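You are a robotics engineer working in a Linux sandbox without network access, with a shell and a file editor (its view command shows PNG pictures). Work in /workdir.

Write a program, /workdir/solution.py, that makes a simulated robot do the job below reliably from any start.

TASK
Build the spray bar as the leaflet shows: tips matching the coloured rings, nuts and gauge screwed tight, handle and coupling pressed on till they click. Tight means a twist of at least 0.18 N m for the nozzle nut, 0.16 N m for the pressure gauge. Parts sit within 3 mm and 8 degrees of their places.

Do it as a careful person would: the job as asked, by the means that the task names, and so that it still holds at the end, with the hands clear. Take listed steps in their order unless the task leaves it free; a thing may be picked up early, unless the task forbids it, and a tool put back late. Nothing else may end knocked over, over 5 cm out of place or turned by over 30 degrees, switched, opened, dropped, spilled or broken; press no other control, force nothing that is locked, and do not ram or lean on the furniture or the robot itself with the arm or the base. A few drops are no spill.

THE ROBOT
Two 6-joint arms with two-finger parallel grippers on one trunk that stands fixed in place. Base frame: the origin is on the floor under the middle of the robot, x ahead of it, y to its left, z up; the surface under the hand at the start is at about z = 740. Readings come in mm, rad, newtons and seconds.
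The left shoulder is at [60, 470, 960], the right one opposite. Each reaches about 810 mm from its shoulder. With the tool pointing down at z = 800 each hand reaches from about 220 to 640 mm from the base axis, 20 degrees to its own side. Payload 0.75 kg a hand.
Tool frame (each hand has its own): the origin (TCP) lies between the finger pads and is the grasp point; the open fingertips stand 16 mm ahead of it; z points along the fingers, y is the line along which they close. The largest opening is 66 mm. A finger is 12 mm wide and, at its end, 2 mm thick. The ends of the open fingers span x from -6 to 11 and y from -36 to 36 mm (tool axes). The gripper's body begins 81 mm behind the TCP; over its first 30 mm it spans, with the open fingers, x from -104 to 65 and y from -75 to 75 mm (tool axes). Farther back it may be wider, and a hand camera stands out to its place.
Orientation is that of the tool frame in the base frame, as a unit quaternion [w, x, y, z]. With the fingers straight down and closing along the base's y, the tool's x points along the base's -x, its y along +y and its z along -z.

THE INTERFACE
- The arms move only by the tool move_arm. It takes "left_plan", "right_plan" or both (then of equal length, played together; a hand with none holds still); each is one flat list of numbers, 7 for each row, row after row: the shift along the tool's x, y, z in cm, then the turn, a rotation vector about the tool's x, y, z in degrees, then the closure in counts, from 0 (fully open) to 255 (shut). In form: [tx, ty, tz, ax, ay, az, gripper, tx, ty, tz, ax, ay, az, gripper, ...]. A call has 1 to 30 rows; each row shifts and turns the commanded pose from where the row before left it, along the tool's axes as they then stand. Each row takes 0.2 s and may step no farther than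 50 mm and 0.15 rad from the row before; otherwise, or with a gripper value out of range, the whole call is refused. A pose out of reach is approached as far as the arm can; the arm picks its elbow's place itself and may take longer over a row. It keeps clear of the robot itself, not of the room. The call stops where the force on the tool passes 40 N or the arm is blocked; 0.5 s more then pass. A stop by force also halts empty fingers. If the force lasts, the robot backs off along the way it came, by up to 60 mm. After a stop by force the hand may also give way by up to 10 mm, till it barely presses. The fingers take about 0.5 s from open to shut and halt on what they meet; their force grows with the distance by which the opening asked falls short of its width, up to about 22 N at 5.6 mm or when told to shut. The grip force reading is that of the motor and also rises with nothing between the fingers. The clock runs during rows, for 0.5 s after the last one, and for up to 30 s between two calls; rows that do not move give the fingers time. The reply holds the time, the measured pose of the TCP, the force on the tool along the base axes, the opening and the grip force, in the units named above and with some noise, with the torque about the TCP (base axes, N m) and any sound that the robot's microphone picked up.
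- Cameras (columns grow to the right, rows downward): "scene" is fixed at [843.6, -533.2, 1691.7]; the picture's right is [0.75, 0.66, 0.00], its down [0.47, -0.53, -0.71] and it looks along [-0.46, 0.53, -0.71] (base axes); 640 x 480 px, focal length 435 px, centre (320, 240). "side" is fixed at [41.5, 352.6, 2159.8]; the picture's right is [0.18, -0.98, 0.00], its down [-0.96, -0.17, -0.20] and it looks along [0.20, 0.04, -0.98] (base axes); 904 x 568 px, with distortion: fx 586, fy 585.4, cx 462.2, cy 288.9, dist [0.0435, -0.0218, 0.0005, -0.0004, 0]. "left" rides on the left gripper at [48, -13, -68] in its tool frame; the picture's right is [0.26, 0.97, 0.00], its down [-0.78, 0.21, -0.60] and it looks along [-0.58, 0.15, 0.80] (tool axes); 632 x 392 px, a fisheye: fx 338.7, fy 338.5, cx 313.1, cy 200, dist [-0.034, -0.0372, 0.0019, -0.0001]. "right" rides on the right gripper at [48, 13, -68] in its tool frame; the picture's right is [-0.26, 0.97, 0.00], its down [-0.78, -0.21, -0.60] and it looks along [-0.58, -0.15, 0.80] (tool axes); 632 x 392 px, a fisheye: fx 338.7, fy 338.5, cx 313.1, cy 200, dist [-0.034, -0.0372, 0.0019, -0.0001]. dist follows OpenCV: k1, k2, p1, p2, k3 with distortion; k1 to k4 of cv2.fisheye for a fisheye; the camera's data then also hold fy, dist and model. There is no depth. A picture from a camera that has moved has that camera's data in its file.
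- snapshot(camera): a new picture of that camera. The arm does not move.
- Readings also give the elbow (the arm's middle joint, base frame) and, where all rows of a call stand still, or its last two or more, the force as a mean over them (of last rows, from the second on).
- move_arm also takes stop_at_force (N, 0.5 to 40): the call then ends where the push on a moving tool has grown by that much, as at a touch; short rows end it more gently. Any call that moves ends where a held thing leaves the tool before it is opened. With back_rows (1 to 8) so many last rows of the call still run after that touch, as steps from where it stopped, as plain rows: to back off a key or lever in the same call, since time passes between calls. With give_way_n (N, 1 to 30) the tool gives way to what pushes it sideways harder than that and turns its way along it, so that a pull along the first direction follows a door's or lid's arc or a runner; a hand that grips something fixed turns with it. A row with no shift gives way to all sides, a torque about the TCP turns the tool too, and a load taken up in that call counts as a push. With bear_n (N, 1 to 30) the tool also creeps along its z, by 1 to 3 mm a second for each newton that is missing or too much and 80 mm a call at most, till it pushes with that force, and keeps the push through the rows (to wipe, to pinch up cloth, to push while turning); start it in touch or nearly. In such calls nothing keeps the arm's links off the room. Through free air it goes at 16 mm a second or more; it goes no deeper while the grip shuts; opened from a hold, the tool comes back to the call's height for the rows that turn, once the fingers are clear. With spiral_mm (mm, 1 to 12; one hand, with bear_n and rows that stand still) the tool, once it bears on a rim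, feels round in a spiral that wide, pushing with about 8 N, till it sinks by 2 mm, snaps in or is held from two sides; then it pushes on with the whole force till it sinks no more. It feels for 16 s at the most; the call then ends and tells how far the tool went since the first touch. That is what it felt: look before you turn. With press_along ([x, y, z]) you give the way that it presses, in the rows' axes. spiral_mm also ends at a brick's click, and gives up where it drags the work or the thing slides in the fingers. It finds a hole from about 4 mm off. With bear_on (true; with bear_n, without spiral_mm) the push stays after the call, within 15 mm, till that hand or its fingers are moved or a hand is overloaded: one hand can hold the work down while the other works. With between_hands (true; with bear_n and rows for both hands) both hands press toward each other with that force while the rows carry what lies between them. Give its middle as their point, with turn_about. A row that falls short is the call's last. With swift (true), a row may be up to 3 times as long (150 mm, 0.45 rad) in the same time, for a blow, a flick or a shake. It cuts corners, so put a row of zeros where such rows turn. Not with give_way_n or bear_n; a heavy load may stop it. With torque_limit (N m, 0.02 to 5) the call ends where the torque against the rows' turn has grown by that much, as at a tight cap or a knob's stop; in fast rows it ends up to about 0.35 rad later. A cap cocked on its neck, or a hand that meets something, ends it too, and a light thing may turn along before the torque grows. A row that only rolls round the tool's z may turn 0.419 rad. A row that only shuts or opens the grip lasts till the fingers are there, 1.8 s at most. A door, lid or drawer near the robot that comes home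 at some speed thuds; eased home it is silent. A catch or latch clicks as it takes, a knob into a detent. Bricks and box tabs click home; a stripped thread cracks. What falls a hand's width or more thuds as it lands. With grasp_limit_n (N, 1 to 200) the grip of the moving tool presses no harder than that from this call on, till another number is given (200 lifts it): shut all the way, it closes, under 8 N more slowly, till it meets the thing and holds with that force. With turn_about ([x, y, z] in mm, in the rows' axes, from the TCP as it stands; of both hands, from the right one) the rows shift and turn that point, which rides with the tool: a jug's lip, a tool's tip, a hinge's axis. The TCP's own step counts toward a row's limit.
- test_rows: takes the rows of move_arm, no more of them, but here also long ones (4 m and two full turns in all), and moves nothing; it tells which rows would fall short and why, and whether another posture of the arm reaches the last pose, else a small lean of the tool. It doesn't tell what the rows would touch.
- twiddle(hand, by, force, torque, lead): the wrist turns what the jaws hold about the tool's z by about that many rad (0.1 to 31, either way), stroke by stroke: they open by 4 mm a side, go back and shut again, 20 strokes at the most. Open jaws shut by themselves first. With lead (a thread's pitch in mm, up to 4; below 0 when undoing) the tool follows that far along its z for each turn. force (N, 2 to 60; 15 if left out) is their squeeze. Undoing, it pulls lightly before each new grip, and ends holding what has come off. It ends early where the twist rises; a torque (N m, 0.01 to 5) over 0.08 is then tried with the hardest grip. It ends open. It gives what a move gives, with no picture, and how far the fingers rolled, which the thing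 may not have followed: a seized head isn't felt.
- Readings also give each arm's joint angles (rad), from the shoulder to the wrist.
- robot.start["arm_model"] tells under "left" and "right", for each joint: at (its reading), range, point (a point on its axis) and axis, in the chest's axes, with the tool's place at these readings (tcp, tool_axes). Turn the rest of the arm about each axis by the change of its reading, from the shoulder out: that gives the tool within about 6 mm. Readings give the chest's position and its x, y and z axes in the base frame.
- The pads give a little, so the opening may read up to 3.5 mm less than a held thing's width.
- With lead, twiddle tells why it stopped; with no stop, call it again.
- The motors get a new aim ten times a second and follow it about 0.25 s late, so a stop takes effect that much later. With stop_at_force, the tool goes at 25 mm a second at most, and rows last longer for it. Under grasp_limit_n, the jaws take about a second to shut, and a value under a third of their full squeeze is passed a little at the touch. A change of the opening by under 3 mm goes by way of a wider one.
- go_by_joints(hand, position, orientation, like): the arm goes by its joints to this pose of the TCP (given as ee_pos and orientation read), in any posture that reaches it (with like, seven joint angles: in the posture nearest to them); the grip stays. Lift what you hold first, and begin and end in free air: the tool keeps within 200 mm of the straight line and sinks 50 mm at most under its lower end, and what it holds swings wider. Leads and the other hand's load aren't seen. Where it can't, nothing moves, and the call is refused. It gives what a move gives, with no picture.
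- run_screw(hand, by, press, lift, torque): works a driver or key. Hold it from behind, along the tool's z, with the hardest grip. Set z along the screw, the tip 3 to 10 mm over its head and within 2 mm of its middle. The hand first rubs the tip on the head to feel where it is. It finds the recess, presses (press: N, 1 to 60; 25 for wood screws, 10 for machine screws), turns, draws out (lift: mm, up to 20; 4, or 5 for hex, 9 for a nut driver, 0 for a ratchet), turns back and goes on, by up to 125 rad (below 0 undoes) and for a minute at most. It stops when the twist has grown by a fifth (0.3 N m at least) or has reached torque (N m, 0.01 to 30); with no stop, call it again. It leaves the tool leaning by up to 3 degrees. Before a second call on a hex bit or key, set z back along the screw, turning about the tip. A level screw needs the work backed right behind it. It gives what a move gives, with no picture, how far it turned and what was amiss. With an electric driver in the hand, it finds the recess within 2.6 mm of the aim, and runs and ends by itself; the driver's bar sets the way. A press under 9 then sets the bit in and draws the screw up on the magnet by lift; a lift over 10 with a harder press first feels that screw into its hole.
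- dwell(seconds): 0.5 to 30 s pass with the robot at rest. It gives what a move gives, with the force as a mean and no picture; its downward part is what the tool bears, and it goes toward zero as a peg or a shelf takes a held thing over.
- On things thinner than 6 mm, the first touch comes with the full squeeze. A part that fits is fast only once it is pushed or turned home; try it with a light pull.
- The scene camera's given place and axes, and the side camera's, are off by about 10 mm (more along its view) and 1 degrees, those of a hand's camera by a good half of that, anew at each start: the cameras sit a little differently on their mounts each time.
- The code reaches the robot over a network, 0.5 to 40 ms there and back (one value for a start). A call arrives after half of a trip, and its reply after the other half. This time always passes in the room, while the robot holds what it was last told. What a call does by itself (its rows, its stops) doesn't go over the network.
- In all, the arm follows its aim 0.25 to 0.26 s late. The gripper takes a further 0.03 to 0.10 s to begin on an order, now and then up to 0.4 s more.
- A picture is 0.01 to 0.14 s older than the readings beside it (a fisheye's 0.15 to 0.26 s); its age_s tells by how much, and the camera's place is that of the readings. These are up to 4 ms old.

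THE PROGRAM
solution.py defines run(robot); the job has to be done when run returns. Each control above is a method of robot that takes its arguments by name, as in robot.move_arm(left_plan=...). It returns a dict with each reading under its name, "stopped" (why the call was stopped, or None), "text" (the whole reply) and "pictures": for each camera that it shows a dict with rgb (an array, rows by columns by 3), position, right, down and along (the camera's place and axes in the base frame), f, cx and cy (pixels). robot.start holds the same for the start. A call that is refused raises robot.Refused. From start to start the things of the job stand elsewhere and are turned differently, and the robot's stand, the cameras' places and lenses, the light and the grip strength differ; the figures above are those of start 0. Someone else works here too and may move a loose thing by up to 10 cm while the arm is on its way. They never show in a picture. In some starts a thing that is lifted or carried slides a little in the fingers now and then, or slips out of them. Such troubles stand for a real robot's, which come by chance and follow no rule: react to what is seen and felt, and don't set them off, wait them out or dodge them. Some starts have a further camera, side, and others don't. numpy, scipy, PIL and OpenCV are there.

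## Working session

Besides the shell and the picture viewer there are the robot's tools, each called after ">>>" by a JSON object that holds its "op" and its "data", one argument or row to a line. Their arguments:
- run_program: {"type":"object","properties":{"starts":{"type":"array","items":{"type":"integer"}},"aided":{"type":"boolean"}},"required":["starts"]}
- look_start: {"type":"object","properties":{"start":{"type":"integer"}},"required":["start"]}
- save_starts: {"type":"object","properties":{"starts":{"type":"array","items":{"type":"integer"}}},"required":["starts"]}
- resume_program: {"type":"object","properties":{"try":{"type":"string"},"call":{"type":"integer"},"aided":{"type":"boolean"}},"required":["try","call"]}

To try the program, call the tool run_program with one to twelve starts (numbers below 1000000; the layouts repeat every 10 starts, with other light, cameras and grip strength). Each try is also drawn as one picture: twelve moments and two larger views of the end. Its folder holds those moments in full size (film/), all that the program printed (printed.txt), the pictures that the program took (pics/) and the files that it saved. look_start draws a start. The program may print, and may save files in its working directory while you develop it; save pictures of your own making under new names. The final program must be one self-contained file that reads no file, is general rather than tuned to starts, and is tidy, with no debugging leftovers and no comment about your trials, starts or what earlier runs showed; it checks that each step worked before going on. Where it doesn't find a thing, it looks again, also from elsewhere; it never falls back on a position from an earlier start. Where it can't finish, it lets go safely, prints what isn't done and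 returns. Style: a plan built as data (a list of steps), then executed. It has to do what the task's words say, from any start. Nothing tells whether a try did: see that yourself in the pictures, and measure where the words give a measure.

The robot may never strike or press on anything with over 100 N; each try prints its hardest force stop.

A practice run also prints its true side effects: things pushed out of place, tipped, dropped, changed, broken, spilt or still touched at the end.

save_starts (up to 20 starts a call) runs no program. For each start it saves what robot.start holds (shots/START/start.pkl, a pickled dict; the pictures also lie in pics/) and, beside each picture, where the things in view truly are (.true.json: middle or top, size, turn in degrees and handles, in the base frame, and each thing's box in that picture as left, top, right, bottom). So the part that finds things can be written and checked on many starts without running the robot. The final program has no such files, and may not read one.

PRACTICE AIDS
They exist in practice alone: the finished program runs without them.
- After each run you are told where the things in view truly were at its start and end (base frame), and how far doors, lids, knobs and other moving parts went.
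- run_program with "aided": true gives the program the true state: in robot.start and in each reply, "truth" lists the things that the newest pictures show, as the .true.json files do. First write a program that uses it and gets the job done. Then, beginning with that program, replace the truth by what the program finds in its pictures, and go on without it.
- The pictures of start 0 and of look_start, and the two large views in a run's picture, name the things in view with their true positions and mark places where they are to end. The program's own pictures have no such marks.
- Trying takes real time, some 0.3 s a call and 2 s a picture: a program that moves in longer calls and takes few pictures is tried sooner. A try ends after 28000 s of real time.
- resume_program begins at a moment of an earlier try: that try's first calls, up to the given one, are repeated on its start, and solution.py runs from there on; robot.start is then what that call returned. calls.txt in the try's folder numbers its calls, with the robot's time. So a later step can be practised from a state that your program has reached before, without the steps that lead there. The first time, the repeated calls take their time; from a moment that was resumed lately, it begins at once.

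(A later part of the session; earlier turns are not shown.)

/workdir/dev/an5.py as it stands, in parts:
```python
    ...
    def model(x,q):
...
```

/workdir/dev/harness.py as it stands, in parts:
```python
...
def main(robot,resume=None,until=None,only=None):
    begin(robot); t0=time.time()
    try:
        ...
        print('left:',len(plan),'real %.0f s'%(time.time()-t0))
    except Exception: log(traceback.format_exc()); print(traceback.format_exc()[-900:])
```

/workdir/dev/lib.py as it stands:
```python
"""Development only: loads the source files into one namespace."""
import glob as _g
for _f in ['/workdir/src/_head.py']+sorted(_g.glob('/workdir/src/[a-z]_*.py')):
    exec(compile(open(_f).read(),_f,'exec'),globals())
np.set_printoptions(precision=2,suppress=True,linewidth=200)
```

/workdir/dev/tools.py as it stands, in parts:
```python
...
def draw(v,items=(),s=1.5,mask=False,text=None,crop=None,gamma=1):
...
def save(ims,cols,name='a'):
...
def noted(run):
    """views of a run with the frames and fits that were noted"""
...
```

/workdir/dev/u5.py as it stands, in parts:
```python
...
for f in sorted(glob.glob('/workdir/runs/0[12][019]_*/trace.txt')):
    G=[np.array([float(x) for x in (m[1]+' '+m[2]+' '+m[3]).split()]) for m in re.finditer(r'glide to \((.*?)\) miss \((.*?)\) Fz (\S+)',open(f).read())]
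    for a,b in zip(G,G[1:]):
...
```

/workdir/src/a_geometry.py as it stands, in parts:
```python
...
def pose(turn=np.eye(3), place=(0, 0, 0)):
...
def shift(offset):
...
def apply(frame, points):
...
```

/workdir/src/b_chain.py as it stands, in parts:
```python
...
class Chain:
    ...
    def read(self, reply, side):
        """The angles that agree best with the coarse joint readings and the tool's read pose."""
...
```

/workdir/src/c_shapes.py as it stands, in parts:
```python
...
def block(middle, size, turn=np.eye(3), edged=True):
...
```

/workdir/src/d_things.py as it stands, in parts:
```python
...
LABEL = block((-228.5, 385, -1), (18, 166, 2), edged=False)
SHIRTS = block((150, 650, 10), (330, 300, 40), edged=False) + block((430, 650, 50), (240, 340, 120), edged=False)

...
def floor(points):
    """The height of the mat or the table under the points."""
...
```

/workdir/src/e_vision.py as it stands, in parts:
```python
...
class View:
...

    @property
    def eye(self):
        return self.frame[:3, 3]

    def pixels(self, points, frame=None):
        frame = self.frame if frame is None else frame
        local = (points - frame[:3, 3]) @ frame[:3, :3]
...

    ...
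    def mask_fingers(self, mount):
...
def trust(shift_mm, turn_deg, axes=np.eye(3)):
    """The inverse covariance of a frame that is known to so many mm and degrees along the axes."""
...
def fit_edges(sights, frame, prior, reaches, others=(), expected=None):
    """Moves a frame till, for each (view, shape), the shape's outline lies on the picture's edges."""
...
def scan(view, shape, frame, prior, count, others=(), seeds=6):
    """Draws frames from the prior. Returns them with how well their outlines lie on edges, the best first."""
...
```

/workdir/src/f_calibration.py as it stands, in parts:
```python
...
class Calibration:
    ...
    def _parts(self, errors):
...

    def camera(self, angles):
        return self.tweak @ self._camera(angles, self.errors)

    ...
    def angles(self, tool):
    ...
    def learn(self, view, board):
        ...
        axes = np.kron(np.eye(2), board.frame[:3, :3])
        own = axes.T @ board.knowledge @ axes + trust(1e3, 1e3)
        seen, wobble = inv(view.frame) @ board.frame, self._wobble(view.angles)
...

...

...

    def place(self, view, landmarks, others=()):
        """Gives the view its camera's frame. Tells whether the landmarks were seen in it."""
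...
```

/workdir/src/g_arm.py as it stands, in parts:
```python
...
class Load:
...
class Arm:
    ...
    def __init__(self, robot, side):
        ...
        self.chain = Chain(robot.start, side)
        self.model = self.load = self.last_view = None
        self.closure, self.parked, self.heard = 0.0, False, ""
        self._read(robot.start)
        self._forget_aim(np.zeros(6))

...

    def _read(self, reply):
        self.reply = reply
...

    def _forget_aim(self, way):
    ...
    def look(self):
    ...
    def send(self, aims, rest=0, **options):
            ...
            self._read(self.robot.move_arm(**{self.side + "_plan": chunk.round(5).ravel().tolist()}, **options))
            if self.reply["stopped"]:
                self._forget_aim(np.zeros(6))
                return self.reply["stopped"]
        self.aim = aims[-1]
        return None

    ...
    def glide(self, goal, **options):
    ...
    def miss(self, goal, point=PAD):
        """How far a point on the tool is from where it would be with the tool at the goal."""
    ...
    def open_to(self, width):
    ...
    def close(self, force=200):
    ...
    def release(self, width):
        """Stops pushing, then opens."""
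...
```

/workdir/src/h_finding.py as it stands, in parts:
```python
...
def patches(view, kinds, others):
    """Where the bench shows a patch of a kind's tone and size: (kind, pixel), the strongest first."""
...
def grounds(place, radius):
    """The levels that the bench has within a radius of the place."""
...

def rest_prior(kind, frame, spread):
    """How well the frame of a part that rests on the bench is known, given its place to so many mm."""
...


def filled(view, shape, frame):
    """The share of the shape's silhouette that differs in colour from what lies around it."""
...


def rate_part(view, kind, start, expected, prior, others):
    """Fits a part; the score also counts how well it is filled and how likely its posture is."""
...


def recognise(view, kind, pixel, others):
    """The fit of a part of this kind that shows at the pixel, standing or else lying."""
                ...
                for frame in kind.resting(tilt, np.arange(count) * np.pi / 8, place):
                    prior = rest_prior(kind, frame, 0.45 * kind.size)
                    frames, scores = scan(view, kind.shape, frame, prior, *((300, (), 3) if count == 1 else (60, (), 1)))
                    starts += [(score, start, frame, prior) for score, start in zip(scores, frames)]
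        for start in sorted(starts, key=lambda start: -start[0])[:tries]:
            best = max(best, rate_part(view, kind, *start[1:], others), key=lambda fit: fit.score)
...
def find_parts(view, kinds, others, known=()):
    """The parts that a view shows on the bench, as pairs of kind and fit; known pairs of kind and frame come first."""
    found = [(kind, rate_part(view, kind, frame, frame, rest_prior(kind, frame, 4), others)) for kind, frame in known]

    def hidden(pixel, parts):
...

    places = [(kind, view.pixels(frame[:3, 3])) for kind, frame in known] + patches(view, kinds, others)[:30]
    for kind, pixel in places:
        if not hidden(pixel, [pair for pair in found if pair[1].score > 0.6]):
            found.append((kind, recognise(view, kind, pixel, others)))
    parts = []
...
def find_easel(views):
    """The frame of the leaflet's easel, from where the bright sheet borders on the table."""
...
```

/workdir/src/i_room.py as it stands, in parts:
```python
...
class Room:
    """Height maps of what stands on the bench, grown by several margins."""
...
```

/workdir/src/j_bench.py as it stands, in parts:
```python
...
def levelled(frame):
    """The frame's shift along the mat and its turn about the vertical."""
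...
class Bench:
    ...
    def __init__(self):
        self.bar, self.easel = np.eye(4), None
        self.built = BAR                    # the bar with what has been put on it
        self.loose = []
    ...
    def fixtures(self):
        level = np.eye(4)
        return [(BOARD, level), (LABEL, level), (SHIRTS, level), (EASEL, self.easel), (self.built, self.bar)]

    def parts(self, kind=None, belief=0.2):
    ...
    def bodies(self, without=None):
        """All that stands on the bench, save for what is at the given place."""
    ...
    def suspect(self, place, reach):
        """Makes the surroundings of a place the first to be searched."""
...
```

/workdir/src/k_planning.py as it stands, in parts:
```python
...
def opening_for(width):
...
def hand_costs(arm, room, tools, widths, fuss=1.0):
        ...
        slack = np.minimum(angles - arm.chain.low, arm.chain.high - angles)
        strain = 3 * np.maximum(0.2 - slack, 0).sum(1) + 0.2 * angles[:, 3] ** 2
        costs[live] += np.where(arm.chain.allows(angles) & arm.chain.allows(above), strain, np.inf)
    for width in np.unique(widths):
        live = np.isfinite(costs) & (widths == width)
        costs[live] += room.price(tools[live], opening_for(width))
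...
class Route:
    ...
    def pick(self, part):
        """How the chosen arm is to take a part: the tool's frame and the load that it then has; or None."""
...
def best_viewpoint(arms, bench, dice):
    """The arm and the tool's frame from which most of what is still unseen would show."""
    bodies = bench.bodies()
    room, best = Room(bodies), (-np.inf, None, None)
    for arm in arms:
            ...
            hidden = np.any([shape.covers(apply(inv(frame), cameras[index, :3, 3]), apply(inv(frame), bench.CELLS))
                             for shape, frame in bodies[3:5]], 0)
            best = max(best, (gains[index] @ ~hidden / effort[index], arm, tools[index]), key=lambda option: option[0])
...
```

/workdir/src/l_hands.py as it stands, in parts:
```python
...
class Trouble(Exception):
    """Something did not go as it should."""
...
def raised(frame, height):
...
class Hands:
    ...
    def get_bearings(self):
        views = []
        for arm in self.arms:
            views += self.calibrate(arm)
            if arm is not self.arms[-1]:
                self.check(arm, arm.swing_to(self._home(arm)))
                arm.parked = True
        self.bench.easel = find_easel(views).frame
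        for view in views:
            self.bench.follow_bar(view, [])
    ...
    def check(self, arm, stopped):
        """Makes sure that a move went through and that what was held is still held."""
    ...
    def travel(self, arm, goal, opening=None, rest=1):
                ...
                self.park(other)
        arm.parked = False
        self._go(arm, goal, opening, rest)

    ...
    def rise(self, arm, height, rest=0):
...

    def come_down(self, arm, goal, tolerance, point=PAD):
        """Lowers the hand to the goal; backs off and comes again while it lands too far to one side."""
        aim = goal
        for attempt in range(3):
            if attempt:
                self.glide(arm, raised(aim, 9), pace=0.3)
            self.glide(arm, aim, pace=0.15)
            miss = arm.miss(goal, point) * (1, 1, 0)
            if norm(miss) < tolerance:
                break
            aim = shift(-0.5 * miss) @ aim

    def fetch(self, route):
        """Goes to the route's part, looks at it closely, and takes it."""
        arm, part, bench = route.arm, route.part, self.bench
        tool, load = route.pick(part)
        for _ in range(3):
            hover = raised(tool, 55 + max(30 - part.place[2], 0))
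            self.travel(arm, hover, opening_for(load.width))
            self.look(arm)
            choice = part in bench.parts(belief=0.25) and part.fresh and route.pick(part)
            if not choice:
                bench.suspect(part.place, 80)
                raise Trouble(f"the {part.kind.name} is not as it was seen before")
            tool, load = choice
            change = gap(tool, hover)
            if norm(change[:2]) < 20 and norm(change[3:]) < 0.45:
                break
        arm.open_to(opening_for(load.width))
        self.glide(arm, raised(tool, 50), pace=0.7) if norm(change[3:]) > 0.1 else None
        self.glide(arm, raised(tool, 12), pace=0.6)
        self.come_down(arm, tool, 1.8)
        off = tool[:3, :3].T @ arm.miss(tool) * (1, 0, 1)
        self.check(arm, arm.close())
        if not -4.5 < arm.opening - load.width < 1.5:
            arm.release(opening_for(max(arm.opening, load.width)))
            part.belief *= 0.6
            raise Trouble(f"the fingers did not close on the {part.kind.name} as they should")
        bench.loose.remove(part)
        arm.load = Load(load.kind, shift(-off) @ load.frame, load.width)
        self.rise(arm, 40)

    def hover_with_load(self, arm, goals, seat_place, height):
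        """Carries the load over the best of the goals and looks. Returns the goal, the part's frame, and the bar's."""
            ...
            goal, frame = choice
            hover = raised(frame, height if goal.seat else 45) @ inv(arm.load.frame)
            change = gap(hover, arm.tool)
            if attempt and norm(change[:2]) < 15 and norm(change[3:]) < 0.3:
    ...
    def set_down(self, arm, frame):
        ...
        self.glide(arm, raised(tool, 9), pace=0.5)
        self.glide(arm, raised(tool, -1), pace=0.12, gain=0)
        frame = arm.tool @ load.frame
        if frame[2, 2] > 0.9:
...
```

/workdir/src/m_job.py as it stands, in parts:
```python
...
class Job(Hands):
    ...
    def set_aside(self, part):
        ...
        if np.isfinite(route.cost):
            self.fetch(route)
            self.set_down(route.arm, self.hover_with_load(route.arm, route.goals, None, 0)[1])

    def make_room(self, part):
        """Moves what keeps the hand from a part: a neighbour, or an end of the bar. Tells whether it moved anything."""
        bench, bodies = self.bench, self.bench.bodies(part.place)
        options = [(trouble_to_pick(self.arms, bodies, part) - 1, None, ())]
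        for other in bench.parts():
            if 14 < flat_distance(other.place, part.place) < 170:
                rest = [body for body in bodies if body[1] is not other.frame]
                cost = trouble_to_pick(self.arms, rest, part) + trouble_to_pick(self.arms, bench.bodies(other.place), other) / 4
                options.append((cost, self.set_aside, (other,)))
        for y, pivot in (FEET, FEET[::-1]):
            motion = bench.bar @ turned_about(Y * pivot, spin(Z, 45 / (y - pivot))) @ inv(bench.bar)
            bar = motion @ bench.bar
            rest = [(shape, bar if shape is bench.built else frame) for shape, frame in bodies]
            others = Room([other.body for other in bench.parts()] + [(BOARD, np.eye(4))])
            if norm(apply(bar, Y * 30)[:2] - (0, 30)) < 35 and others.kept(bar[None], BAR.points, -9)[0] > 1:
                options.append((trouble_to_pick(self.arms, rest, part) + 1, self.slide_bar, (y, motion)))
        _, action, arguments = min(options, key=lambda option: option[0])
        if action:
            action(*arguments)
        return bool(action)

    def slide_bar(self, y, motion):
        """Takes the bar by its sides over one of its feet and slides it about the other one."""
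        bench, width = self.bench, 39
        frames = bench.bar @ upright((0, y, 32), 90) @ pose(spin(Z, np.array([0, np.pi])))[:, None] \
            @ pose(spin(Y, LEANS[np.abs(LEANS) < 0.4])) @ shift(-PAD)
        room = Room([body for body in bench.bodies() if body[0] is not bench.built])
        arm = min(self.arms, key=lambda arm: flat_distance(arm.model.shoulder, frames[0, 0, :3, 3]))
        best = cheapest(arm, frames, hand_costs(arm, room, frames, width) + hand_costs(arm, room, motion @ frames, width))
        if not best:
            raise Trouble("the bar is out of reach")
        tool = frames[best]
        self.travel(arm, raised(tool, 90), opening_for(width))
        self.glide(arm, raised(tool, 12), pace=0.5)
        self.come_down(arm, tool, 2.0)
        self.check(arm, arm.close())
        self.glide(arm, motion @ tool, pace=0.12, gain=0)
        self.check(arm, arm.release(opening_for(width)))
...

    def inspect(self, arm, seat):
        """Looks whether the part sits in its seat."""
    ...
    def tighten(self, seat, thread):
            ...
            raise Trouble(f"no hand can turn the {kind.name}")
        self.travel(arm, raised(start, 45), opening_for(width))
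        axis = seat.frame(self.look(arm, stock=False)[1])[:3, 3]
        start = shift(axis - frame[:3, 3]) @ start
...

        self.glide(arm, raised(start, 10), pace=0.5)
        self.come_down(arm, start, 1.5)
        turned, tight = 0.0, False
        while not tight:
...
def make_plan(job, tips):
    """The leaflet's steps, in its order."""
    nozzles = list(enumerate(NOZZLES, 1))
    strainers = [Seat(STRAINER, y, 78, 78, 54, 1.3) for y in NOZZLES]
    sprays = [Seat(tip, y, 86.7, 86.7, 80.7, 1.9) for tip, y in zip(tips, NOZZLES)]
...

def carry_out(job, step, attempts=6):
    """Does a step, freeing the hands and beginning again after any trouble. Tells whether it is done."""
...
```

```bash
cd /workdir; cat > dev/ed.py <<'E'
def sub(name,*pairs):
    import glob
    p,=glob.glob('/workdir/src/'+name+'_*.py'); s=open(p).read()
    for a,b in zip(pairs[::2],pairs[1::2]):
        if isinstance(a,tuple):
            i=s.index(a[0]); j=s.index(a[1],i) if a[1] else len(s); s=s[:i]+b+s[j:]
        else:
            assert s.count(a)==1,(s.count(a),a); s=s.replace(a,b)
    open(p,'w').write(s)
E
cd dev; python - <<'E'
from ed import sub
sub('d','''SHIRTS =''','''STAND = block((152, 0, 849), (40, 1200, 2), edged=False)     # in the base frame; the arms keep clear of it
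SHIRTS =''')
sub('f','''board.knowledge @ axes + trust(1e3, 1e3)''','''board.knowledge @ axes + trust(60, 15)''',
'''    def camera(self, angles):
        return self.tweak''','''    @property
    def base(self):
        return self._parts(self.errors)[0]

    def camera(self, angles):
        return self.tweak''')
sub('g','''            if self.reply["stopped"]:
                self._forget_aim(np.zeros(6))
                return self.reply["stopped"]
''','''            if self.reply["stopped"] or "out of reach" in self.reply["text"]:
                self._forget_aim(np.zeros(6))
                return self.reply["stopped"] or "out of reach"
''',
'''        self.model = self.load = self.last_view = None
''','''        self.model = self.load = self.last_view = None
        self.intent, self.failures = None, []   # the tool's frames at which it is to work, and at which that failed
''',
'''    def _read(self, reply):''','''    @property
    def bears(self):
        """Whether something pushes the hand up harder than the joints' friction explains."""
        return self.reply[self.side + "_force"][2] > 7

    def _read(self, reply):''')
sub('h',('def rest_prior(','def filled('),'''def rest_priors(kind, frame, spread):
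    """How well the frame of a part is known if it rests flat and, at the mat's edge, if it leans on that."""
    standing = abs(frame[2, 2]) > 0.99
    tilt, turn = 0.5 if standing else 3, 1 if standing and kind.round else 10
    priors = [trust((spread, spread, 0.7), (tilt, tilt, turn))]
    if len(grounds(frame[:3, 3], 18)) > 1 and (kind.base > 8 or not standing):
        priors.append(trust((spread, spread, 4), (12, 12, turn)))
    return priors


def grounded(view, shape, frame):
    """The frame moved along the line of sight till the shape touches the bench."""
    points, way = apply(frame, shape.edges[:, :3]), frame[:3, 3] - view.eye
    levels = np.minimum(floor(points + 2 * (X + Y)), floor(points - 2 * (X + Y)))
    return shift(way * np.max(levels - points[:, 2]) / way[2]) @ frame


''',
('def rate_part(','def recognise('),'''def rate_part(view, kind, start, expected, priors, others):
    """Fits a part; the score also counts how well it is filled and how likely its posture is."""
    fits = [fit_edges([(view, kind.shape)], start, prior, (4, 3, 2, 1.5), others, expected) for prior in priors]
    for leaning in fits[1:]:
        leaning.score *= 0.9
        leaning.frame = grounded(view, kind.shape, leaning.frame)
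    fit = max(fits, key=lambda fit: fit.score)
    if fit.count:
        fit.score *= (filled(view, kind.shape, fit.frame) ** 0.4 * min(1, 1.2 * fit.seen)
                      * np.interp(fit.frame[2, 2], (-1, 0.5, 1), (0.75, 0.88, 1)))
    return fit


''',
'''                    prior = rest_prior(kind, frame, 0.45 * kind.size)
                    frames, scores = scan(view, kind.shape, frame, prior, *((300, (), 3) if count == 1 else (60, (), 1)))
                    starts += [(score, start, frame, prior) for score, start in zip(scores, frames)]
''','''                    priors = rest_priors(kind, frame, 0.45 * kind.size)
                    draws, seeds = (300, 3) if count == 1 else (60, 1)
                    frames, scores = scan(view, kind.shape, frame, priors[-1], draws, seeds=seeds)
                    starts += [(score, start, frame, priors) for score, start in zip(scores, frames)]
''',
'rest_prior(kind, frame, 4)','rest_priors(kind, frame, 4)',
'''    places = [(kind, view.pixels(frame[:3, 3])) for kind, frame in known] + patches(view, kinds, others)[:30]
    for kind, pixel in places:
        if not hidden(pixel, [pair for pair in found if pair[1].score > 0.6]):
''','''    places = [(kind, view.pixels(frame[:3, 3]), norm(frame[:3, 3] - view.eye) < 200) for kind, frame in known]
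    for kind, pixel, near in places + [(*patch, False) for patch in patches(view, kinds, others)[:30]]:
        if near or not hidden(pixel, [pair for pair in found if pair[1].score > 0.6]):
''')
sub('j','''        self.bar, self.easel = np.eye(4), None
''','''        self.bar, self.easel, self.base = np.eye(4), None, None
''','''(SHIRTS, level), (EASEL, self.easel), (self.built, self.bar)]''','''(SHIRTS, level), (STAND, self.base), (EASEL, self.easel),
                (self.built, self.bar)]''')
sub('k','''        strain = 3 * np.maximum(0.2 - slack, 0).sum(1) + 0.2 * angles[:, 3] ** 2
''','''        strain = (3 * np.maximum(0.2 - slack, 0).sum(1) + 8 * np.maximum(0.8 - angles[:, 2], 0) ** 2
                  + 0.2 * angles[:, 3] ** 2)
''','''    for width in np.unique(widths):
''','''    for failure in arm.failures:
        near = norm(tools[..., :3, 3] - failure[:3, 3], axis=-1) < 25
        costs += 1.5 * near * (norm(tools[..., :3, :3] - failure[:3, :3], axis=(-1, -2)) < 0.8)
    for width in np.unique(widths):
''','bodies[3:5]','bench.fixtures()[-2:]','''    bodies = bench.bodies()
    room, best = Room(bodies), (-np.inf''','''    room, best = Room(bench.bodies()), (-np.inf''')
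sub('l','''        self.bench.easel = find_easel(views).frame
''','''        self.bench.easel, self.bench.base = find_easel(views).frame, self.arms[0].model.base
''',
('    def come_down(','    def hover_with_load('),'''    def come_down(self, arm, goal, tolerance, point=PAD):
        """Lowers the hand to the goal in two moves; backs off and comes again while it lands too far to one side."""
        for attempt in range(3):
            if attempt:
                self.glide(arm, raised(goal, 15), pace=0.4)
            self.glide(arm, raised(goal, 8), pace=0.4)
            self.glide(arm, goal, pace=0.15)
            if norm(arm.miss(goal, point)[:2]) < tolerance:
                break

    def sink(self, arm, goal, spare, point=PAD):
        """Lowers the hand till it is near the goal's height or bears on something. Returns the height left."""
        for extra in (0, 3, 6):
            self.glide(arm, raised(goal, -extra), pace=0.12, gain=0)
            if arm.miss(goal, point)[2] < spare or arm.bears:
                break
        return arm.miss(goal, point)[2]

    def fetch(self, route):
        """Goes to the route's part, looks at it closely, and takes it."""
        arm, part, bench = route.arm, route.part, self.bench
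        tool, load = route.pick(part)
        for _ in range(3):
            arm.intent = tool
            back = -tool[:3, 2] if tool[2, 0] < 0 else Z        # so that the part stays in the camera's view
            hover = shift(back / max(back[2], 0.7) * (55 + max(30 - part.place[2], 0))) @ tool
            self.travel(arm, hover, opening_for(load.width))
            self.look(arm)
            choice = part in bench.parts(belief=0.22) and part.fresh and route.pick(part)
            if not choice:
                bench.suspect(part.place, 80)
                raise Trouble(f"the {part.kind.name} is not as it was seen before")
            change, (tool, load) = gap(choice[0], tool), choice
            if norm(change[:2]) < 20 and norm(change[3:]) < 0.45:
                break
        arm.open_to(opening_for(load.width))
        self.glide(arm, raised(tool, 45), pace=0.7)
        self.come_down(arm, tool, 2.2)
        if arm.miss(tool)[2] > 2:
            self.sink(arm, tool, 2)
        off = tool[:3, :3].T @ arm.miss(tool) * (1, 0, 1)
        if norm(off) < 6:
            self.check(arm, arm.close())
        if not -4.5 < arm.opening - load.width < 1.5:
            arm.release(opening_for(max(arm.opening, load.width)))
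            part.belief *= 0.6
            raise Trouble(f"the fingers did not close on the {part.kind.name} as they should")
        bench.loose.remove(part)
        arm.load = Load(load.kind, shift(-off) @ load.frame, load.width)
        self.rise(arm, 40)

''',
'''            hover = raised(frame, height if goal.seat else 45) @ inv(arm.load.frame)
''','''            arm.intent = frame @ inv(arm.load.frame)
            hover = raised(arm.intent, height if goal.seat else 45)
''',
'''        self.glide(arm, raised(tool, -1), pace=0.12, gain=0)
''','''        if self.sink(arm, raised(tool, -1), 2) > 7:
            raise Trouble(f"the {load.kind.name} does not get down to the mat")
''',
'''        for arm in self.arms:
            if arm.model and not arm.parked and arm.tool''','''        for arm in self.arms:
            if arm.intent is not None and not arm.parked:
                arm.failures.append(arm.intent)
            if arm.model and not arm.parked and arm.tool''',
'''        arm.parked = False
        self._go''','''        arm.parked = False
        self._go''')
sub('m','''        self.glide(arm, raised(tool, 12), pace=0.5)
        self.come_down(arm, tool, 2.0)
''','''        self.come_down(arm, tool, 2.5)
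''',
('            self.fetch(route)\n            arm = route.arm','    def inspect('),'''            self.fetch(route)
            arm = route.arm
            for peck in self.PECKS:
                goal, frame, seen = self.hover_with_load(arm, route.goals, route.seat[:3, 3], seat.clear - seat.rest + 18)
                if not goal.seat:
                    self.set_down(arm, frame)
                    break
                if self.insert(arm, seat, inv(bar) @ shift(peck * seat.play) @ frame, seen):
                    return self.inspect(arm, seat)
                self.rise(arm, seat.clear - seat.mouth + 20)
            else:
                raise Trouble(f"the {kind.name} does not find its way in")
        raise Trouble(f"the {kind.name} does not get to its place")

    def insert(self, arm, seat, posture, bar):
        """Lowers the load into its seat and lets go. Where it stands on the rim instead, keeps it and tells so."""
        load = arm.load
        below = [frame for other, frame in self.mounted.items() if other.y == seat.y]
        centre = (below[-1][:3, 3] - Y * seat.y) * (1, 1, 0) if seat.kind in TIPS else 0
        tool = pose(levelled(bar)[:3, :3] @ posture[:3, :3], apply(bar, posture[:3, 3] + centre)) @ inv(load.frame)
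        foot = apply(load.frame, -Z * seat.kind.foot)

        def at(height):
            return raised(tool, height - seat.rest)

        arm.heard = ""
        if seat.clear > seat.mouth:
            self.come_down(arm, at(seat.clear + 3), 2.2, foot)
        self.come_down(arm, at(seat.mouth + 3.5), seat.play + 0.2, foot)
        if self.sink(arm, at(seat.mouth - 5), 2, foot) > 2.5:
            return False
        if seat.clicks:
            for depth in (3, 9, 14, 19, 24):
                if "snap" not in arm.heard:
                    self.glide(arm, at(seat.rest - depth), pace=0.15, gain=0)
            if "snap" not in arm.heard:
                return False
        elif seat.mouth - seat.rest > 7:
            self.sink(arm, at(seat.rest + 1.5), 3, foot)
        self.check(arm, arm.release(opening_for(load.width)))
        return True

''',
'''        self.glide(arm, raised(start, 10), pace=0.5)
        self.come_down(arm, start, 1.5)
''','''        self.come_down(arm, start, 2.0)
''',
'''        self.travel(arm, raised(start, 45), opening_for(width))
''','''        arm.intent = start
        self.travel(arm, raised(start, 45), opening_for(width))
''',
'attempts=6','attempts=8','    nozzles = list(enumerate(NOZZLES, 1))\n','')
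E
grep -n "Hands.*free_hands\|a_follow" harness.py | head; python -c "import harness"
```

```text
39:def a_follow(r,c,dt,arm,path,*a,**k):
48:wrap_(Arm,'follow',a_follow); wrap_(Arm,'close',a_close); wrap_(Job,'_mount',a_mount)
```

```bash
cd /workdir; cat > solution.py <<'E'
import sys; sys.path.insert(0,'/workdir/dev')
import harness
def run(robot): harness.main(robot)
E
sed -i "s/except Exception: log(traceback.format_exc()); print(traceback.format_exc()\[-900:\])/except Exception: log(traceback.format_exc()); print(traceback.format_exc()[-400:])/" dev/harness.py
```

```text
(no output)
```

>>> {"op": "run_program", "data": {
  "starts": [42,43]
}}

```text
start 42: the program ran to its end; ended at 452 s after 266 calls; force stops 0; side effects: bar tip2 is still touched; picture: runs/023_start42/film.png
truly, at the start (base frame, mm): nozzle strainer middle [434.0, 313.0, 764.0], turned 171.0 degrees; red spray tip middle [599.0, -400.0, 759.0], turned 124.0 degrees; nozzle strainer middle [445.0, -44.0, 764.0], turned 175.0 degrees; yellow spray tip middle [363.0, -239.0, 759.0], turned 125.0 degrees; nozzle strainer middle [438.0, 88.0, 764.0], turned 6.0 degrees; blue spray tip middle [696.0, -431.0, 748.0], turned 93.0 degrees; nozzle strainer middle [612.0, 107.0, 764.0], turned 123.0 degrees; yellow spray tip middle [383.0, -476.0, 759.0], turned -96.0 degrees; nozzle strainer middle [619.0, 149.0, 764.0], turned 26.0 degrees; red spray tip middle [324.0, -102.0, 759.0], turned 113.0 degrees; nozzle nut middle [384.0, 296.0, 760.0], turned -127.0 degrees; nozzle nut middle [622.0, 292.0, 760.0], turned 19.0 degrees; nozzle nut middle [338.0, 128.0, 760.0], turned -92.0 degrees; nozzle nut middle [361.0, 205.0, 760.0], turned -134.0 degrees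; nozzle nut middle [486.0, 301.0, 760.0], turned 35.0 degrees; pressure gauge middle [628.0, -483.0, 771.0], turned 95.0 degrees
truly, at the end (base frame, mm): nozzle strainer middle [520.0, -206.0, 818.0], turned 93.0 degrees; red spray tip middle [599.0, -400.0, 759.0], turned 124.0 degrees; nozzle strainer middle [521.0, 5.0, 818.0], turned -27.0 degrees; yellow spray tip middle [363.0, -239.0, 759.0], turned 125.0 degrees; nozzle strainer middle [520.0, -276.0, 818.0], turned -35.0 degrees; blue spray tip middle [308.0, -351.0, 892.0], turned 12.0 degrees; nozzle strainer middle [520.0, -65.0, 818.0], turned 128.0 degrees; yellow spray tip middle [520.0, -206.0, 840.0], turned -66.0 degrees; nozzle strainer middle [521.0, -134.0, 818.0], turned -157.0 degrees; red spray tip middle [520.0, -276.0, 840.0], turned 78.0 degrees; nozzle nut middle [384.0, 296.0, 760.0], turned -127.0 degrees; nozzle nut middle [622.0, 292.0, 760.0], turned 19.0 degrees; nozzle nut middle [338.0, 128.0, 760.0], turned -92.0 degrees; nozzle nut middle [361.0, 205.0, 760.0], turned -134.0 degrees; nozzle nut middle [486.0, 301.0, 760.0], turned 35.0 degrees; pressure gauge middle [341.0, 1.0, 771.0], turned 157.0 degrees
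put a strainer in nozzle 1: the fingers did not close on the strainer as they should
put a strainer in nozzle 1: the strainer is not as it was seen before
put a blue tip in nozzle 3: the blue tip is not as it was seen before
put a blue tip in nozzle 3: there is no way to put the blue tip down as it is held
put a blue tip in nozzle 3: there is no way to put the blue tip down as it is held
put a blue tip in nozzle 3: there is no way to put the blue tip down as it is held
put a blue tip in nozzle 3: there is no way to put the blue tip down as it is held
put a blue tip in nozzle 3: there is no way to put the blue tip down as it is held
put a blue tip in nozzle 3: there is no way to put the blue tip down as it is held
put a blue tip in nozzle 3: there is no way to put the blue tip down as it is held
kdir/src/l_hands.py", line 223, in free_hands
    self.set_down(arm, self.hover_with_load(arm, goals, None, 0)[1])
                       ~~~~~~~~~~~~~~~~~~~~^^^^^^^^^^^^^^^^^^^^^
  File "/workdir/src/l_hands.py", line 195, in hover_with_load
    raise Trouble(f"there is no way to put the {arm.load.kind.name} down as it is held")
lib.Trouble: there is no way to put the blue tip down as it is held

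start 43: the program ran to its end; ended at 1335 s after 787 calls; force stops 0; side effects: none; picture: runs/023_start43/film.png
truly, at the start (base frame, mm): nozzle strainer middle [596.0, 367.0, 756.0], turned 8.0 degrees; red spray tip middle [311.0, -224.0, 759.0], turned 112.0 degrees; nozzle strainer middle [284.0, 162.0, 764.0], turned 113.0 degrees; yellow spray tip middle [283.0, -60.0, 759.0], turned -13.0 degrees; nozzle strainer middle [301.0, 304.0, 764.0], turned 56.0 degrees; blue spray tip middle [325.0, -406.0, 759.0], turned -108.0 degrees; nozzle strainer middle [631.0, 203.0, 756.0], turned -55.0 degrees; yellow spray tip middle [409.0, -361.0, 759.0], turned -105.0 degrees; nozzle strainer middle [518.0, 283.0, 764.0], turned 73.0 degrees; red spray tip middle [567.0, -379.0, 759.0], turned 52.0 degrees; nozzle nut middle [557.0, 121.0, 760.0], turned -160.0 degrees; nozzle nut middle [450.0, 300.0, 760.0], turned 126.0 degrees; nozzle nut middle [601.0, 313.0, 757.0], turned -99.0 degrees; nozzle nut middle [419.0, 379.0, 760.0], turned -156.0 degrees; nozzle nut middle [364.0, 375.0, 760.0], turned 24.0 degrees; pressure gauge middle [278.0, -305.0, 771.0], turned 117.0 degrees
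truly, at the end (base frame, mm): red spray tip middle [467.0, -223.0, 840.0], turned 102.0 degrees; nozzle strainer middle [468.0, -223.0, 818.0], turned 94.0 degrees; yellow spray tip middle [462.0, -153.0, 840.0], turned -30.0 degrees; nozzle strainer middle [456.0, -84.0, 818.0], turned -151.0 degrees; blue spray tip middle [456.0, -84.0, 840.0], turned -73.0 degrees; nozzle strainer middle [445.0, 56.0, 818.0], turned -69.0 degrees; yellow spray tip middle [450.0, -14.0, 840.0], turned 94.0 degrees; nozzle strainer middle [462.0, -154.0, 818.0], turned -4.0 degrees; red spray tip middle [445.0, 57.0, 840.0], turned 44.0 degrees; nozzle nut middle [445.0, 56.0, 829.0], turned 161.0 degrees; nozzle nut middle [467.0, -223.0, 829.0], turned 53.0 degrees; nozzle nut middle [456.0, -83.0, 829.0], turned -172.0 degrees; nozzle nut middle [450.0, -14.0, 829.0], turned -88.0 degrees; nozzle nut middle [462.0, -153.0, 829.0], turned -63.0 degrees; pressure gauge middle [473.0, -298.0, 825.0], turned 140.0 degrees; hose coupling middle [434.0, 191.0, 835.0], turned -36.0 degrees
put a nut on nozzle 4: the nut is not as it was seen before
put a nut on nozzle 4: the fingers did not close on the nut as they should
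left: 0 real 2790 s
```

```bash
cd /workdir; python dev/sum.py 023_start42 023_start43 | grep -v '^   ' | cut -c1-330
```

```text
== 023_start42

17 30s lay out the parts: g g g g g g g g g18 g g g g g
43 93s strainer 1: g R(-75,89)0.1 g g c0.0 !!the fingers did not close on the strainer as they should[54] R(-76,91)0.6 g !!the strainer is not as it was seen before[57] g g R(-82,222)2.7 g31 c17.8 g30 ok 0.77 t0.9
79 156s strainer 2: L(-85,448)4.0 g g c17.4 g g R(-213,115)0.0 g g c17.4 g ok 0.64 t1.0
117 215s strainer 3: L(99,282)5.3 g g22 c18.1 g20 R(-178,95)0.1 g g c18.1 g ok 0.51 t3.2
153 274s strainer 4: L(92,242)5.7 g g36 c17.8 g35 ok 0.73 t1.1
171 302s strainer 5: R(-140,142)9.3 g g31 c17.8 g50 ok 0.67 t1.8
189 332s red tip 1: R(-196,33)0.0 g c11.5 g ok 0.60 t0.4
208 358s yellow tip 2: R(-137,-341)0.0 g c11.5 g ok 0.58 t0.5
227 384s blue tip 3: R(173,-296)1.8 g20 !!the blue tip is not as it was seen before[229] R(180,-296)17.0 make_room ('blue tip', '(180.5 -295.9 0.9)') set_aside ('gauge', '(107.8 -348.0 34.7)') R(108,-348)4.1 g c49.0 g R(179,-295)12.6 make_room ('blue tip', '(179.1 -295.3 1.4)') g38 c11.5 g60 !!there is no way to put the blue tip
== 023_start43

13 22s lay out the parts: g g g g g g g18 g g g13 g g g g
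39 82s strainer 1: R(-185,247)2.3 g g24 c18.0 g25 ok 0.73 t0.9
57 118s strainer 2: L(48,368)4.0 g g c18.0 g R(-178,102)0.0 g g c17.7 g ok 0.71 t2.3
97 179s strainer 3: L(-169,388)3.4 g g35 c17.6 g35 ok 0.68 t1.2
116 210s strainer 4: L(122,451)1.2 g20 c17.8 g20 g24 ok 0.73 t3.3
142 248s strainer 5: L(161,289)0.9 g16 c18.0 g15 ok 0.60 t2.1
162 277s red tip 1: R(-159,-139)0.0 g g c11.8 g ok 0.73 t0.5
179 303s yellow tip 2: R(-187,25)0.0 g c11.7 g ok 0.68 t0.5
198 329s blue tip 3: R(-145,-322)0.0 g c11.8 g ok 0.72 t0.7
214 351s yellow tip 4: R(-62,-276)0.5 g c11.7 g ok 0.44 t3.8
230 375s red tip 5: R(98,-294)2.1 g25 g25 c11.7 g25 ok 0.65 t0.4
248 402s nut 1: L(-19,386)4.0 g g c29.8 g g R(-177,65)0.0 g g c30.1 g ok 0.71 t0.7
287 465s tighten the nut 1: g c29.2 c29.8 c29.8 ok 0.52 t0.5
314 520s nut 2: L(-105,462)4.0 g g c30.0 g g R(-178,66)0.0 g g c30.0 g g ok 0.69 t0.7
358 588s tighten the nut 2: g c30.0 c29.7 c29.8 ok 0.51 t0.5
386 646s nut 3: L(132,398)2.7 g g15 c29.5 g35 g35 ok 0.65 t0.1
416 689s tighten the nut 3: g g c29.7 c30.0 c29.2 ok 0.50 t0.5
450 755s nut 4: L(-51,464)1.2 g g19 !!the nut is not as it was seen before[453] g13 L(88,205)1.7 g21 c0.0 !!the fingers did not close on the nut as they should[464] L(-51,464)2.1 g19 c29.4 g20 ok 0.67 t0.2
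486 812s tighten the nut 4: g g20 c29.4 c29.2 c29.2 c29.2 c29.2 c29.2 c29.2 ok 0.47 t0.3
533 905s nut 5: g g g g g g g g14 g R(55,145)inf make_room ('nut', '(54.9 144.6 11.7)') slide_bar g c39.9 L(55,149)1.9 g c30.0 g ok 0.68 t0.2
580 978s tighten the nut 5: g c30.0 c29.2 c29.8 ok 0.55 t0.2
610 1040s put the gauge in its port: R(-193,-219)0.5 g g c48.4 g ok 0.66 t0.6
631 1070s tighten the gauge: g c49.2 c49.2 c49.2 c49.2 ok 0.53 t0.2
686 1172s press the coupling on: R(150,-234)12.5 make_room ('coupling', '(150.4 -233.7 7.2)') g c28.3 g g R(-193,-320)7.6 g40 c28.3 g50 L(-215,44)0.0 g g c28.9 g ok 0.60 t0.4
750 1276s press the handle on: R(-83,-376)4.0 g g c15.3 g g L(-181,103)0.0 g g c15.3 g ok 0.54 t0.2 END g
```

View /workdir/runs/023_start43/film/11_1335s.png

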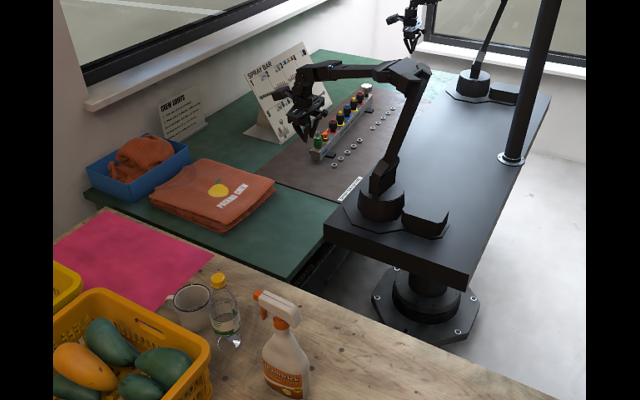

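```bash
cd /workdir; cat > dev/tr.sh <<'E'
#!/bin/bash
# tr.sh run from to [kind]
awk -F'[][ ]' -v a=$2 -v b=$3 '$2>=a && $2<=b' /workdir/runs/$1/trace.txt | grep -v -e barfit -e ' board' | python -c "
import sys,re
k='$4'
for r in sys.stdin:
    if ' look ' in r:
        h=re.match(r'.*?cpu \S+',r)[0]; r=h+' '+' '.join(m[0] for m in re.finditer(r'(?:\w+ tip|strainer|nut|handle|gauge|coupling) [\d.]+ \(.*?\)(?: t\d+)?',r) if k and k in m[0])
    print(re.sub(' +',' ',r.rstrip()).replace('glide to','>')[:190])
"
E
chmod +x dev/tr.sh; dev/tr.sh 023_start42 46 62 strainer; dev/tr.sh 023_start43 451 467 nut
```

```text
[46 107s] go left (-190.6 565.6 241.5) lean 0 miss (0.2 2.3 -0.4) q [-0.14 1.63 1.88 0. 1.32 -0.14]
[47 110s] go right (-77.5 88.4 97.7) lean 5 miss (0.9 -0.3 3.0) q [ 0.84 0.5 0.69 -0.05 1.36 0.19]
[48 110s] look right bar (0.3 -0.1 0.2) -0.06 cpu 1.4 strainer 0.58 (-75.5 90.7 30.2) strainer 0.58 (92.9 242.5 28.8)
[49 113s] > (-75.2 90.8 71.7) miss (0.1 -0.4 -0.9) Fz 0.5 w 33.0
[50 115s] > (-75.2 90.8 34.7) miss (0.8 0.7 0.3) Fz 3.4 w 33.0
[51 116s] > (-75.2 90.8 26.7) miss (0.2 0.1 -0.5) Fz 4.1 w 33.0
[52 117s] closed 0.0 25.9 (-75.6 90.8 24.8)
[54 120s] TROUBLE the fingers did not close on the strainer as they should
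[55 122s] > (-76.5 90.2 69.7) miss (-0.9 0.1 -0.8) Fz -6.0 w 33.0
[55 122s] route strainer (-75.5 90.7 30.2) right cost 0.6 goals 1 cpu 0.8
[56 124s] go right (-78.9 90.9 97.9) lean 5 miss (0.8 0.1 1.2) q [ 0.86 0.47 0.64 -0.09 1.4 0.88]
[57 124s] look right bar (0.3 0.0 0.2) 0.08 cpu 0.6 strainer 0.62 (-82.1 222.7 29.4)
[57 124s] TROUBLE the strainer is not as it was seen before
[58 126s] > (-80.1 90.8 127.3) miss (0.3 -0.1 -1.6) Fz -5.0 w 33.0
[59 128s] go right (-97.8 61.6 137.4) lean 1 miss (-1.1 -0.7 -1.8) q [0.81 0.6 0.77 0. 1.48 0.95]
[60 128s] look right bar (-0.0 -0.3 0.1) -0.15 cpu 0.4 strainer 0.65 (-82.4 222.0 29.8)
[61 131s] go right (-187.8 111.8 178.5) lean 12 miss (2.0 0.3 0.2) q [ 1.07 0.8 1. -0.2 1.32 1.04]
[62 131s] look right bar (-0.2 -0.2 0.6) 0.07 cpu 0.9 strainer 0.56 (-85.4 448.3 30.8) strainer 0.35 (-140.1 142.2 10.1) t77
[62 131s] route strainer (-82.4 222.0 29.8) right cost 2.7 goals 1 cpu 0.7
[451 759s] go right (-138.6 -348.0 243.9) lean 3 miss (0.0 -1.8 -2.4) q [0.14 1.62 1.89 0.01 1.31 0.13]
[452 761s] go left (-45.7 466.7 99.4) lean 19 miss (-3.1 -0.6 1.8) q [-0.15 0.92 1.52 -0.17 1.31 -0.52]
[453 761s] look left bar (0.3 -0.5 -0.0) 0.17 cpu 0.4
[453 761s] TROUBLE the nut is not as it was seen before
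[454 763s] > (-56.7 462.6 132.4) miss (-0.6 -0.3 -4.0) Fz -7.2 w 45.4
[455 766s] go left (-34.6 526.3 157.8) lean 13 miss (-0.7 -0.7 -0.5) q [-0.09 1.05 1.48 0.03 1.39 0.06]
[456 766s] look left bar (0.3 -0.5 -0.0) 0.17 cpu 0.5 nut 0.32 (-51.3 464.2 12.5)
[456 766s] route nut (88.0 204.7 11.3) left cost 1.7 goals 1 cpu 0.5
[457 771s] go left (82.0 204.7 92.4) lean 21 miss (1.3 2.3 2.3) q [-0.69 0.53 0.83 0.28 1.02 2.31]
[458 771s] look left bar (0.6 -1.0 0.3) 0.06 cpu 0.4 nut 0.42 (88.0 204.7 11.3)
[459 773s] > (90.5 204.6 49.7) miss (0.9 0.1 0.6) Fz 3.7 w 45.0
[460 774s] > (90.5 204.6 12.7) miss (-0.0 -0.1 -0.9) Fz 3.4 w 45.0
[461 776s] > (90.5 204.6 4.7) miss (-0.3 -0.0 -1.6) Fz 3.4 w 45.0
[462 777s] closed 0.0 17.4 (89.7 203.8 2.5)
[464 780s] TROUBLE the fingers did not close on the nut as they should
[465 781s] > (87.5 201.9 47.7) miss (-0.0 -0.5 0.1) Fz -6.5 w 45.0
[465 781s] route nut (-51.3 464.2 12.5) left cost 2.1 goals 1 cpu 0.5
[466 785s] go left (-36.2 485.2 94.5) lean 19 miss (2.1 -0.3 0.5) q [-0.04 0.96 1.59 -0.3 1.15 2.3 ]
[467 785s] look left bar (0.6 -1.0 0.0) 0.06 cpu 0.4 nut 0.58 (-51.4 463.3 12.7)
```

```bash
cd /workdir/dev; cat > u1.py <<'E'
from tools import *
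V=noted('023_start42'); ims=[]
for v in V:
    if v.n in(48,57): ims.append(draw(v,v.items[1:],s=1,text=str(v.n)))
V=noted('023_start43')
for v in V:
    if v.n in(453,458): ims.append(draw(v,v.items[1:],s=1,text=str(v.n)))
save(ims,2,'a')
E
python u1.py
```

```text
(no output)
```

View /workdir/v/a.png

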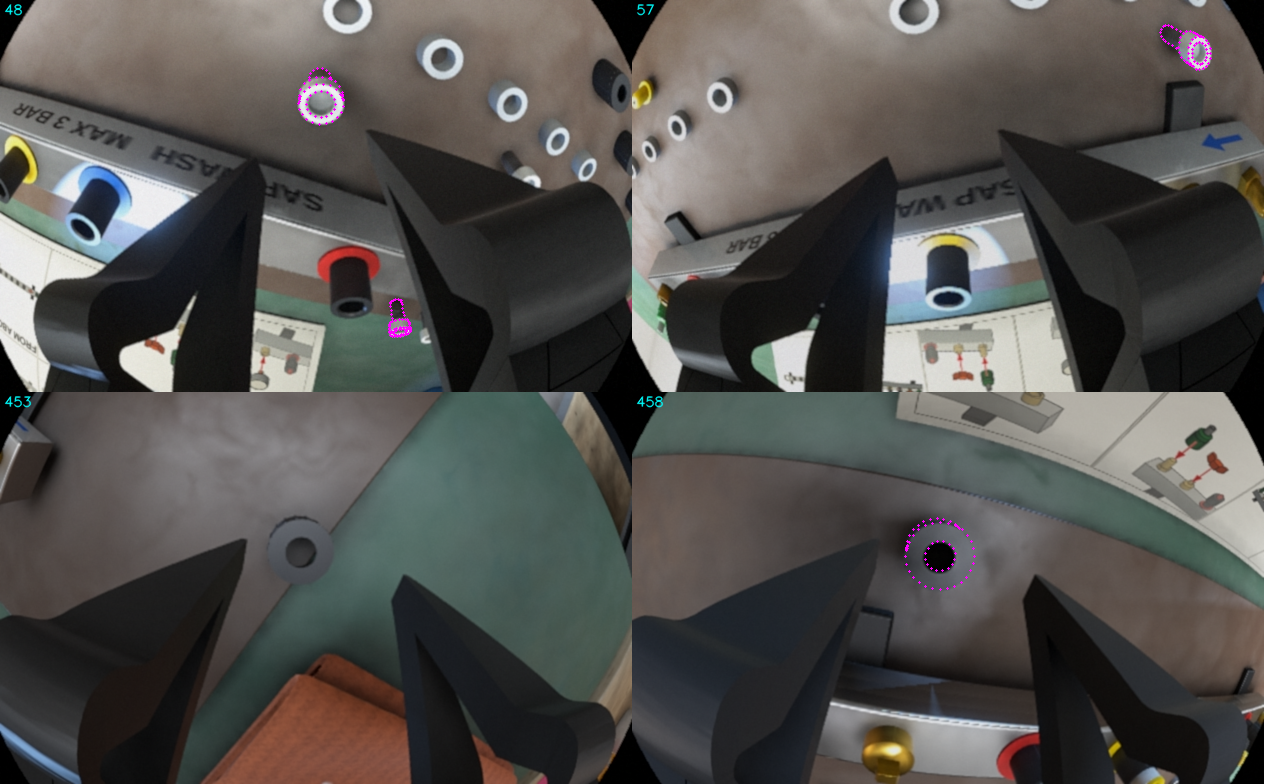

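```bash
cd /workdir; dev/tr.sh 023_start42 227 266 blue | grep -v TROUBLE | cut -c1-150; cat >> dev/tools.py <<'E'
def checkpoint(run,n):
    import harness,glob,io
    ns=sorted(int(f.split('ck')[-1][:-4]) for f in glob.glob('/workdir/runs/%s/ck*.pkl'%run)); k=max(x for x in ns if x<=n)
    return harness.U(open('/workdir/runs/%s/ck%d.pkl'%(run,k),'rb')).load()[1:]
def view_at(run,n,V=None):
    job,plan=checkpoint(run,n); v=next(v for v in (V or noted(run)) if v.n==n)
    arm=next(a for a in job.arms if a.side==v.h); v.mask_fingers(arm.model.mount); return v,job,arm
E
cd dev; cat > u1.py <<'E'
from tools import *
V=noted('023_start42'); ims=[]
for v in V:
    if v.n>=227: ims.append(draw(v,v.items[1:],s=.66,text=str(v.n)))
save(ims[:9],3,'a')
E
python u1.py
```

```text
[227 384s] look right bar (-0.3 -0.2 -0.7) 0.03 cpu 0.3
[227 384s] mounted yellow tip (0.2 -71.0 88.1) 0.58/60 (0.1 -71.6 88.6) tilt 0.5
[227 384s] STEP put a blue tip in nozzle 3
[227 384s] route blue tip (173.0 -295.7 -1.0) right cost 1.8 goals 1 cpu 0.2
[228 388s] go right (166.1 -294.2 104.2) lean 20 miss (-2.5 -0.5 -4.1) q [ 0.1 0.43 0.6 -0.14 1.14 -2.78]
[229 388s] look right bar (-0.3 -0.2 -0.0) 0.03 cpu 0.5 blue tip 0.50 (180.5 -295.9 0.9) t104
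[230 390s] > (171.5 -296.7 131.4) miss (2.5 0.8 3.6) Fz -5.8 w 26.6
[230 390s] route blue tip (180.5 -295.9 0.9) right cost 17.0 goals 36 cpu 3.5
[230 390s] make_room ('blue tip', '(180.5 -295.9 0.9)')
[230 390s] set_aside ('gauge', '(107.8 -348.0 34.7)')
[230 390s] route gauge (107.8 -348.0 34.7) right cost 4.1 goals 6 cpu 1.1
[231 398s] go right (105.9 -344.9 96.4) lean 5 miss (-0.8 0.6 5.9) q [ 0.02 0.48 0.66 -0.1 1.4 -2.11]
[232 398s] look right bar (-0.7 0.7 -0.3) -0.03 cpu 1.2 blue tip 0.53 (179.1 -295.3 1.4) t108
[233 400s] > (107.9 -348.3 68.9) miss (0.9 0.6 -5.0) Fz 2.4 w 64.5
[234 402s] > (107.9 -348.3 31.9) miss (-1.2 -0.9 -2.1) Fz 2.4 w 64.5
[235 403s] > (107.9 -348.3 23.9) miss (-2.1 1.2 -3.3) Fz 1.5 w 64.5
[236 404s] > (107.9 -348.3 38.9) miss (2.9 -1.4 6.4) Fz -4.2 w 64.5
[237 406s] > (107.9 -348.3 31.9) miss (-1.3 0.0 -3.0) Fz 2.3 w 64.5
[238 407s] > (107.9 -348.3 23.9) miss (2.1 0.5 1.5) Fz 1.4 w 64.5
[239 408s] closed 49.0 32.8 (111.5 -348.5 25.5)
[240 410s] > (111.5 -348.5 65.5) miss (-2.6 -0.3 -3.0) Fz -6.2 w 49.0
[241 413s] go right (-182.1 135.2 87.2) lean 5 miss (-1.3 -2.6 -3.2) q [ 1.06 0.57 0.89 -0.12 1.27 -2.06]
[242 413s] load (1.5 -0.1 9.6) change (-0.9 -0.1 1.1) (-1.4 1.2 -0.4) wide 0.54/48
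[242 413s] look right bar (-0.7 0.7 -0.0) -0.03 cpu 0.2
[243 415s] > (-177.0 135.2 36.7) miss (0.6 0.3 -1.1) Fz 2.7 w 49.0
[244 416s] > (-177.0 135.2 26.7) miss (1.5 0.1 2.1) Fz 2.5 w 49.0
[245 418s] > (-177.0 135.2 23.7) miss (1.2 -0.0 2.6) Fz 6.0 w 49.0
[248 422s] > (-175.4 135.6 66.4) miss (0.1 1.5 1.9) Fz -6.8 w 63.8
[248 422s] route blue tip (179.1 -295.3 1.4) right cost 12.6 goals 36 cpu 2.2
[248 422s] make_room ('blue tip', '(179.1 -295.3 1.4)')
[249 428s] go right (161.0 -294.7 90.5) lean 38 miss (-7.9 -0.7 -8.0) q [ 0.09 0.63 1.15 -0.2 0.48 -2.87]
[250 428s] look right bar (-0.7 0.7 -0.0) -0.03 cpu 0.4 blue tip 0.51 (179.9 -296.4 1.0) t105
[251 430s] > (173.7 -296.3 40.9) miss (6.9 1.0 7.2) Fz 1.7 w 26.9
[252 432s] > (173.7 -296.3 3.9) miss (-0.2 -0.4 -1.6) Fz 3.7 w 26.9
[253 433s] > (173.7 -296.3 -4.1) miss (3.6 -0.7 4.1) Fz 3.8 w 26.9
[254 434s] > (173.7 -296.3 10.9) miss (-3.0 -1.1 -3.9) Fz -8.8 w 26.9
[255 435s] > (173.7 -296.3 3.9) miss (1.5 0.9 1.7) Fz 3.8 w 26.9
[256 436s] > (173.7 -296.3 -4.1) miss (-2.3 1.3 -0.8) Fz 6.8 w 26.9
[257 438s] > (173.7 -296.3 10.9) miss (1.0 -0.0 -0.6) Fz -5.3 w 26.9
[258 439s] > (173.7 -296.3 3.9) miss (-0.9 -0.9 -0.4) Fz 3.9 w 26.9
[259 440s] > (173.7 -296.3 -4.1) miss (1.9 0.6 2.8) Fz 4.1 w 26.9
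[260 442s] > (173.7 -296.3 -4.1) miss (-0.7 -0.3 -0.6) Fz 4.6 w 26.9
[261 442s] closed 11.5 32.9 (172.7 -292.3 -4.6)
[262 444s] > (172.7 -292.3 35.4) miss (-2.1 -2.6 -3.6) Fz -6.9 w 11.5
[263 448s] go right (-210.3 -221.1 70.4) lean 60 miss (1.8 0.2 0.0) q [-0.09 0.83 1.9 0.78 1.41 -2.74]
[264 448s] load (15.3 -0.2 12.7) change (3.4 -0.2 -2.7) (0.1 4.7 -1.7) wide 0.54/58
[264 448s] look right bar (1.9 2.4 0.6) 0.27 cpu 0.8
[265 450s] > (-214.9 -210.3 104.1) miss (-0.2 -0.9 -0.9) Fz -6.1 w 11.5
[266 452s] > (-215.1 -211.2 148.2) miss (-1.0 0.2 0.6) Fz -6.7 w 11.5
[266 452s] END
[266 452s] Traceback (most recent call last):
```

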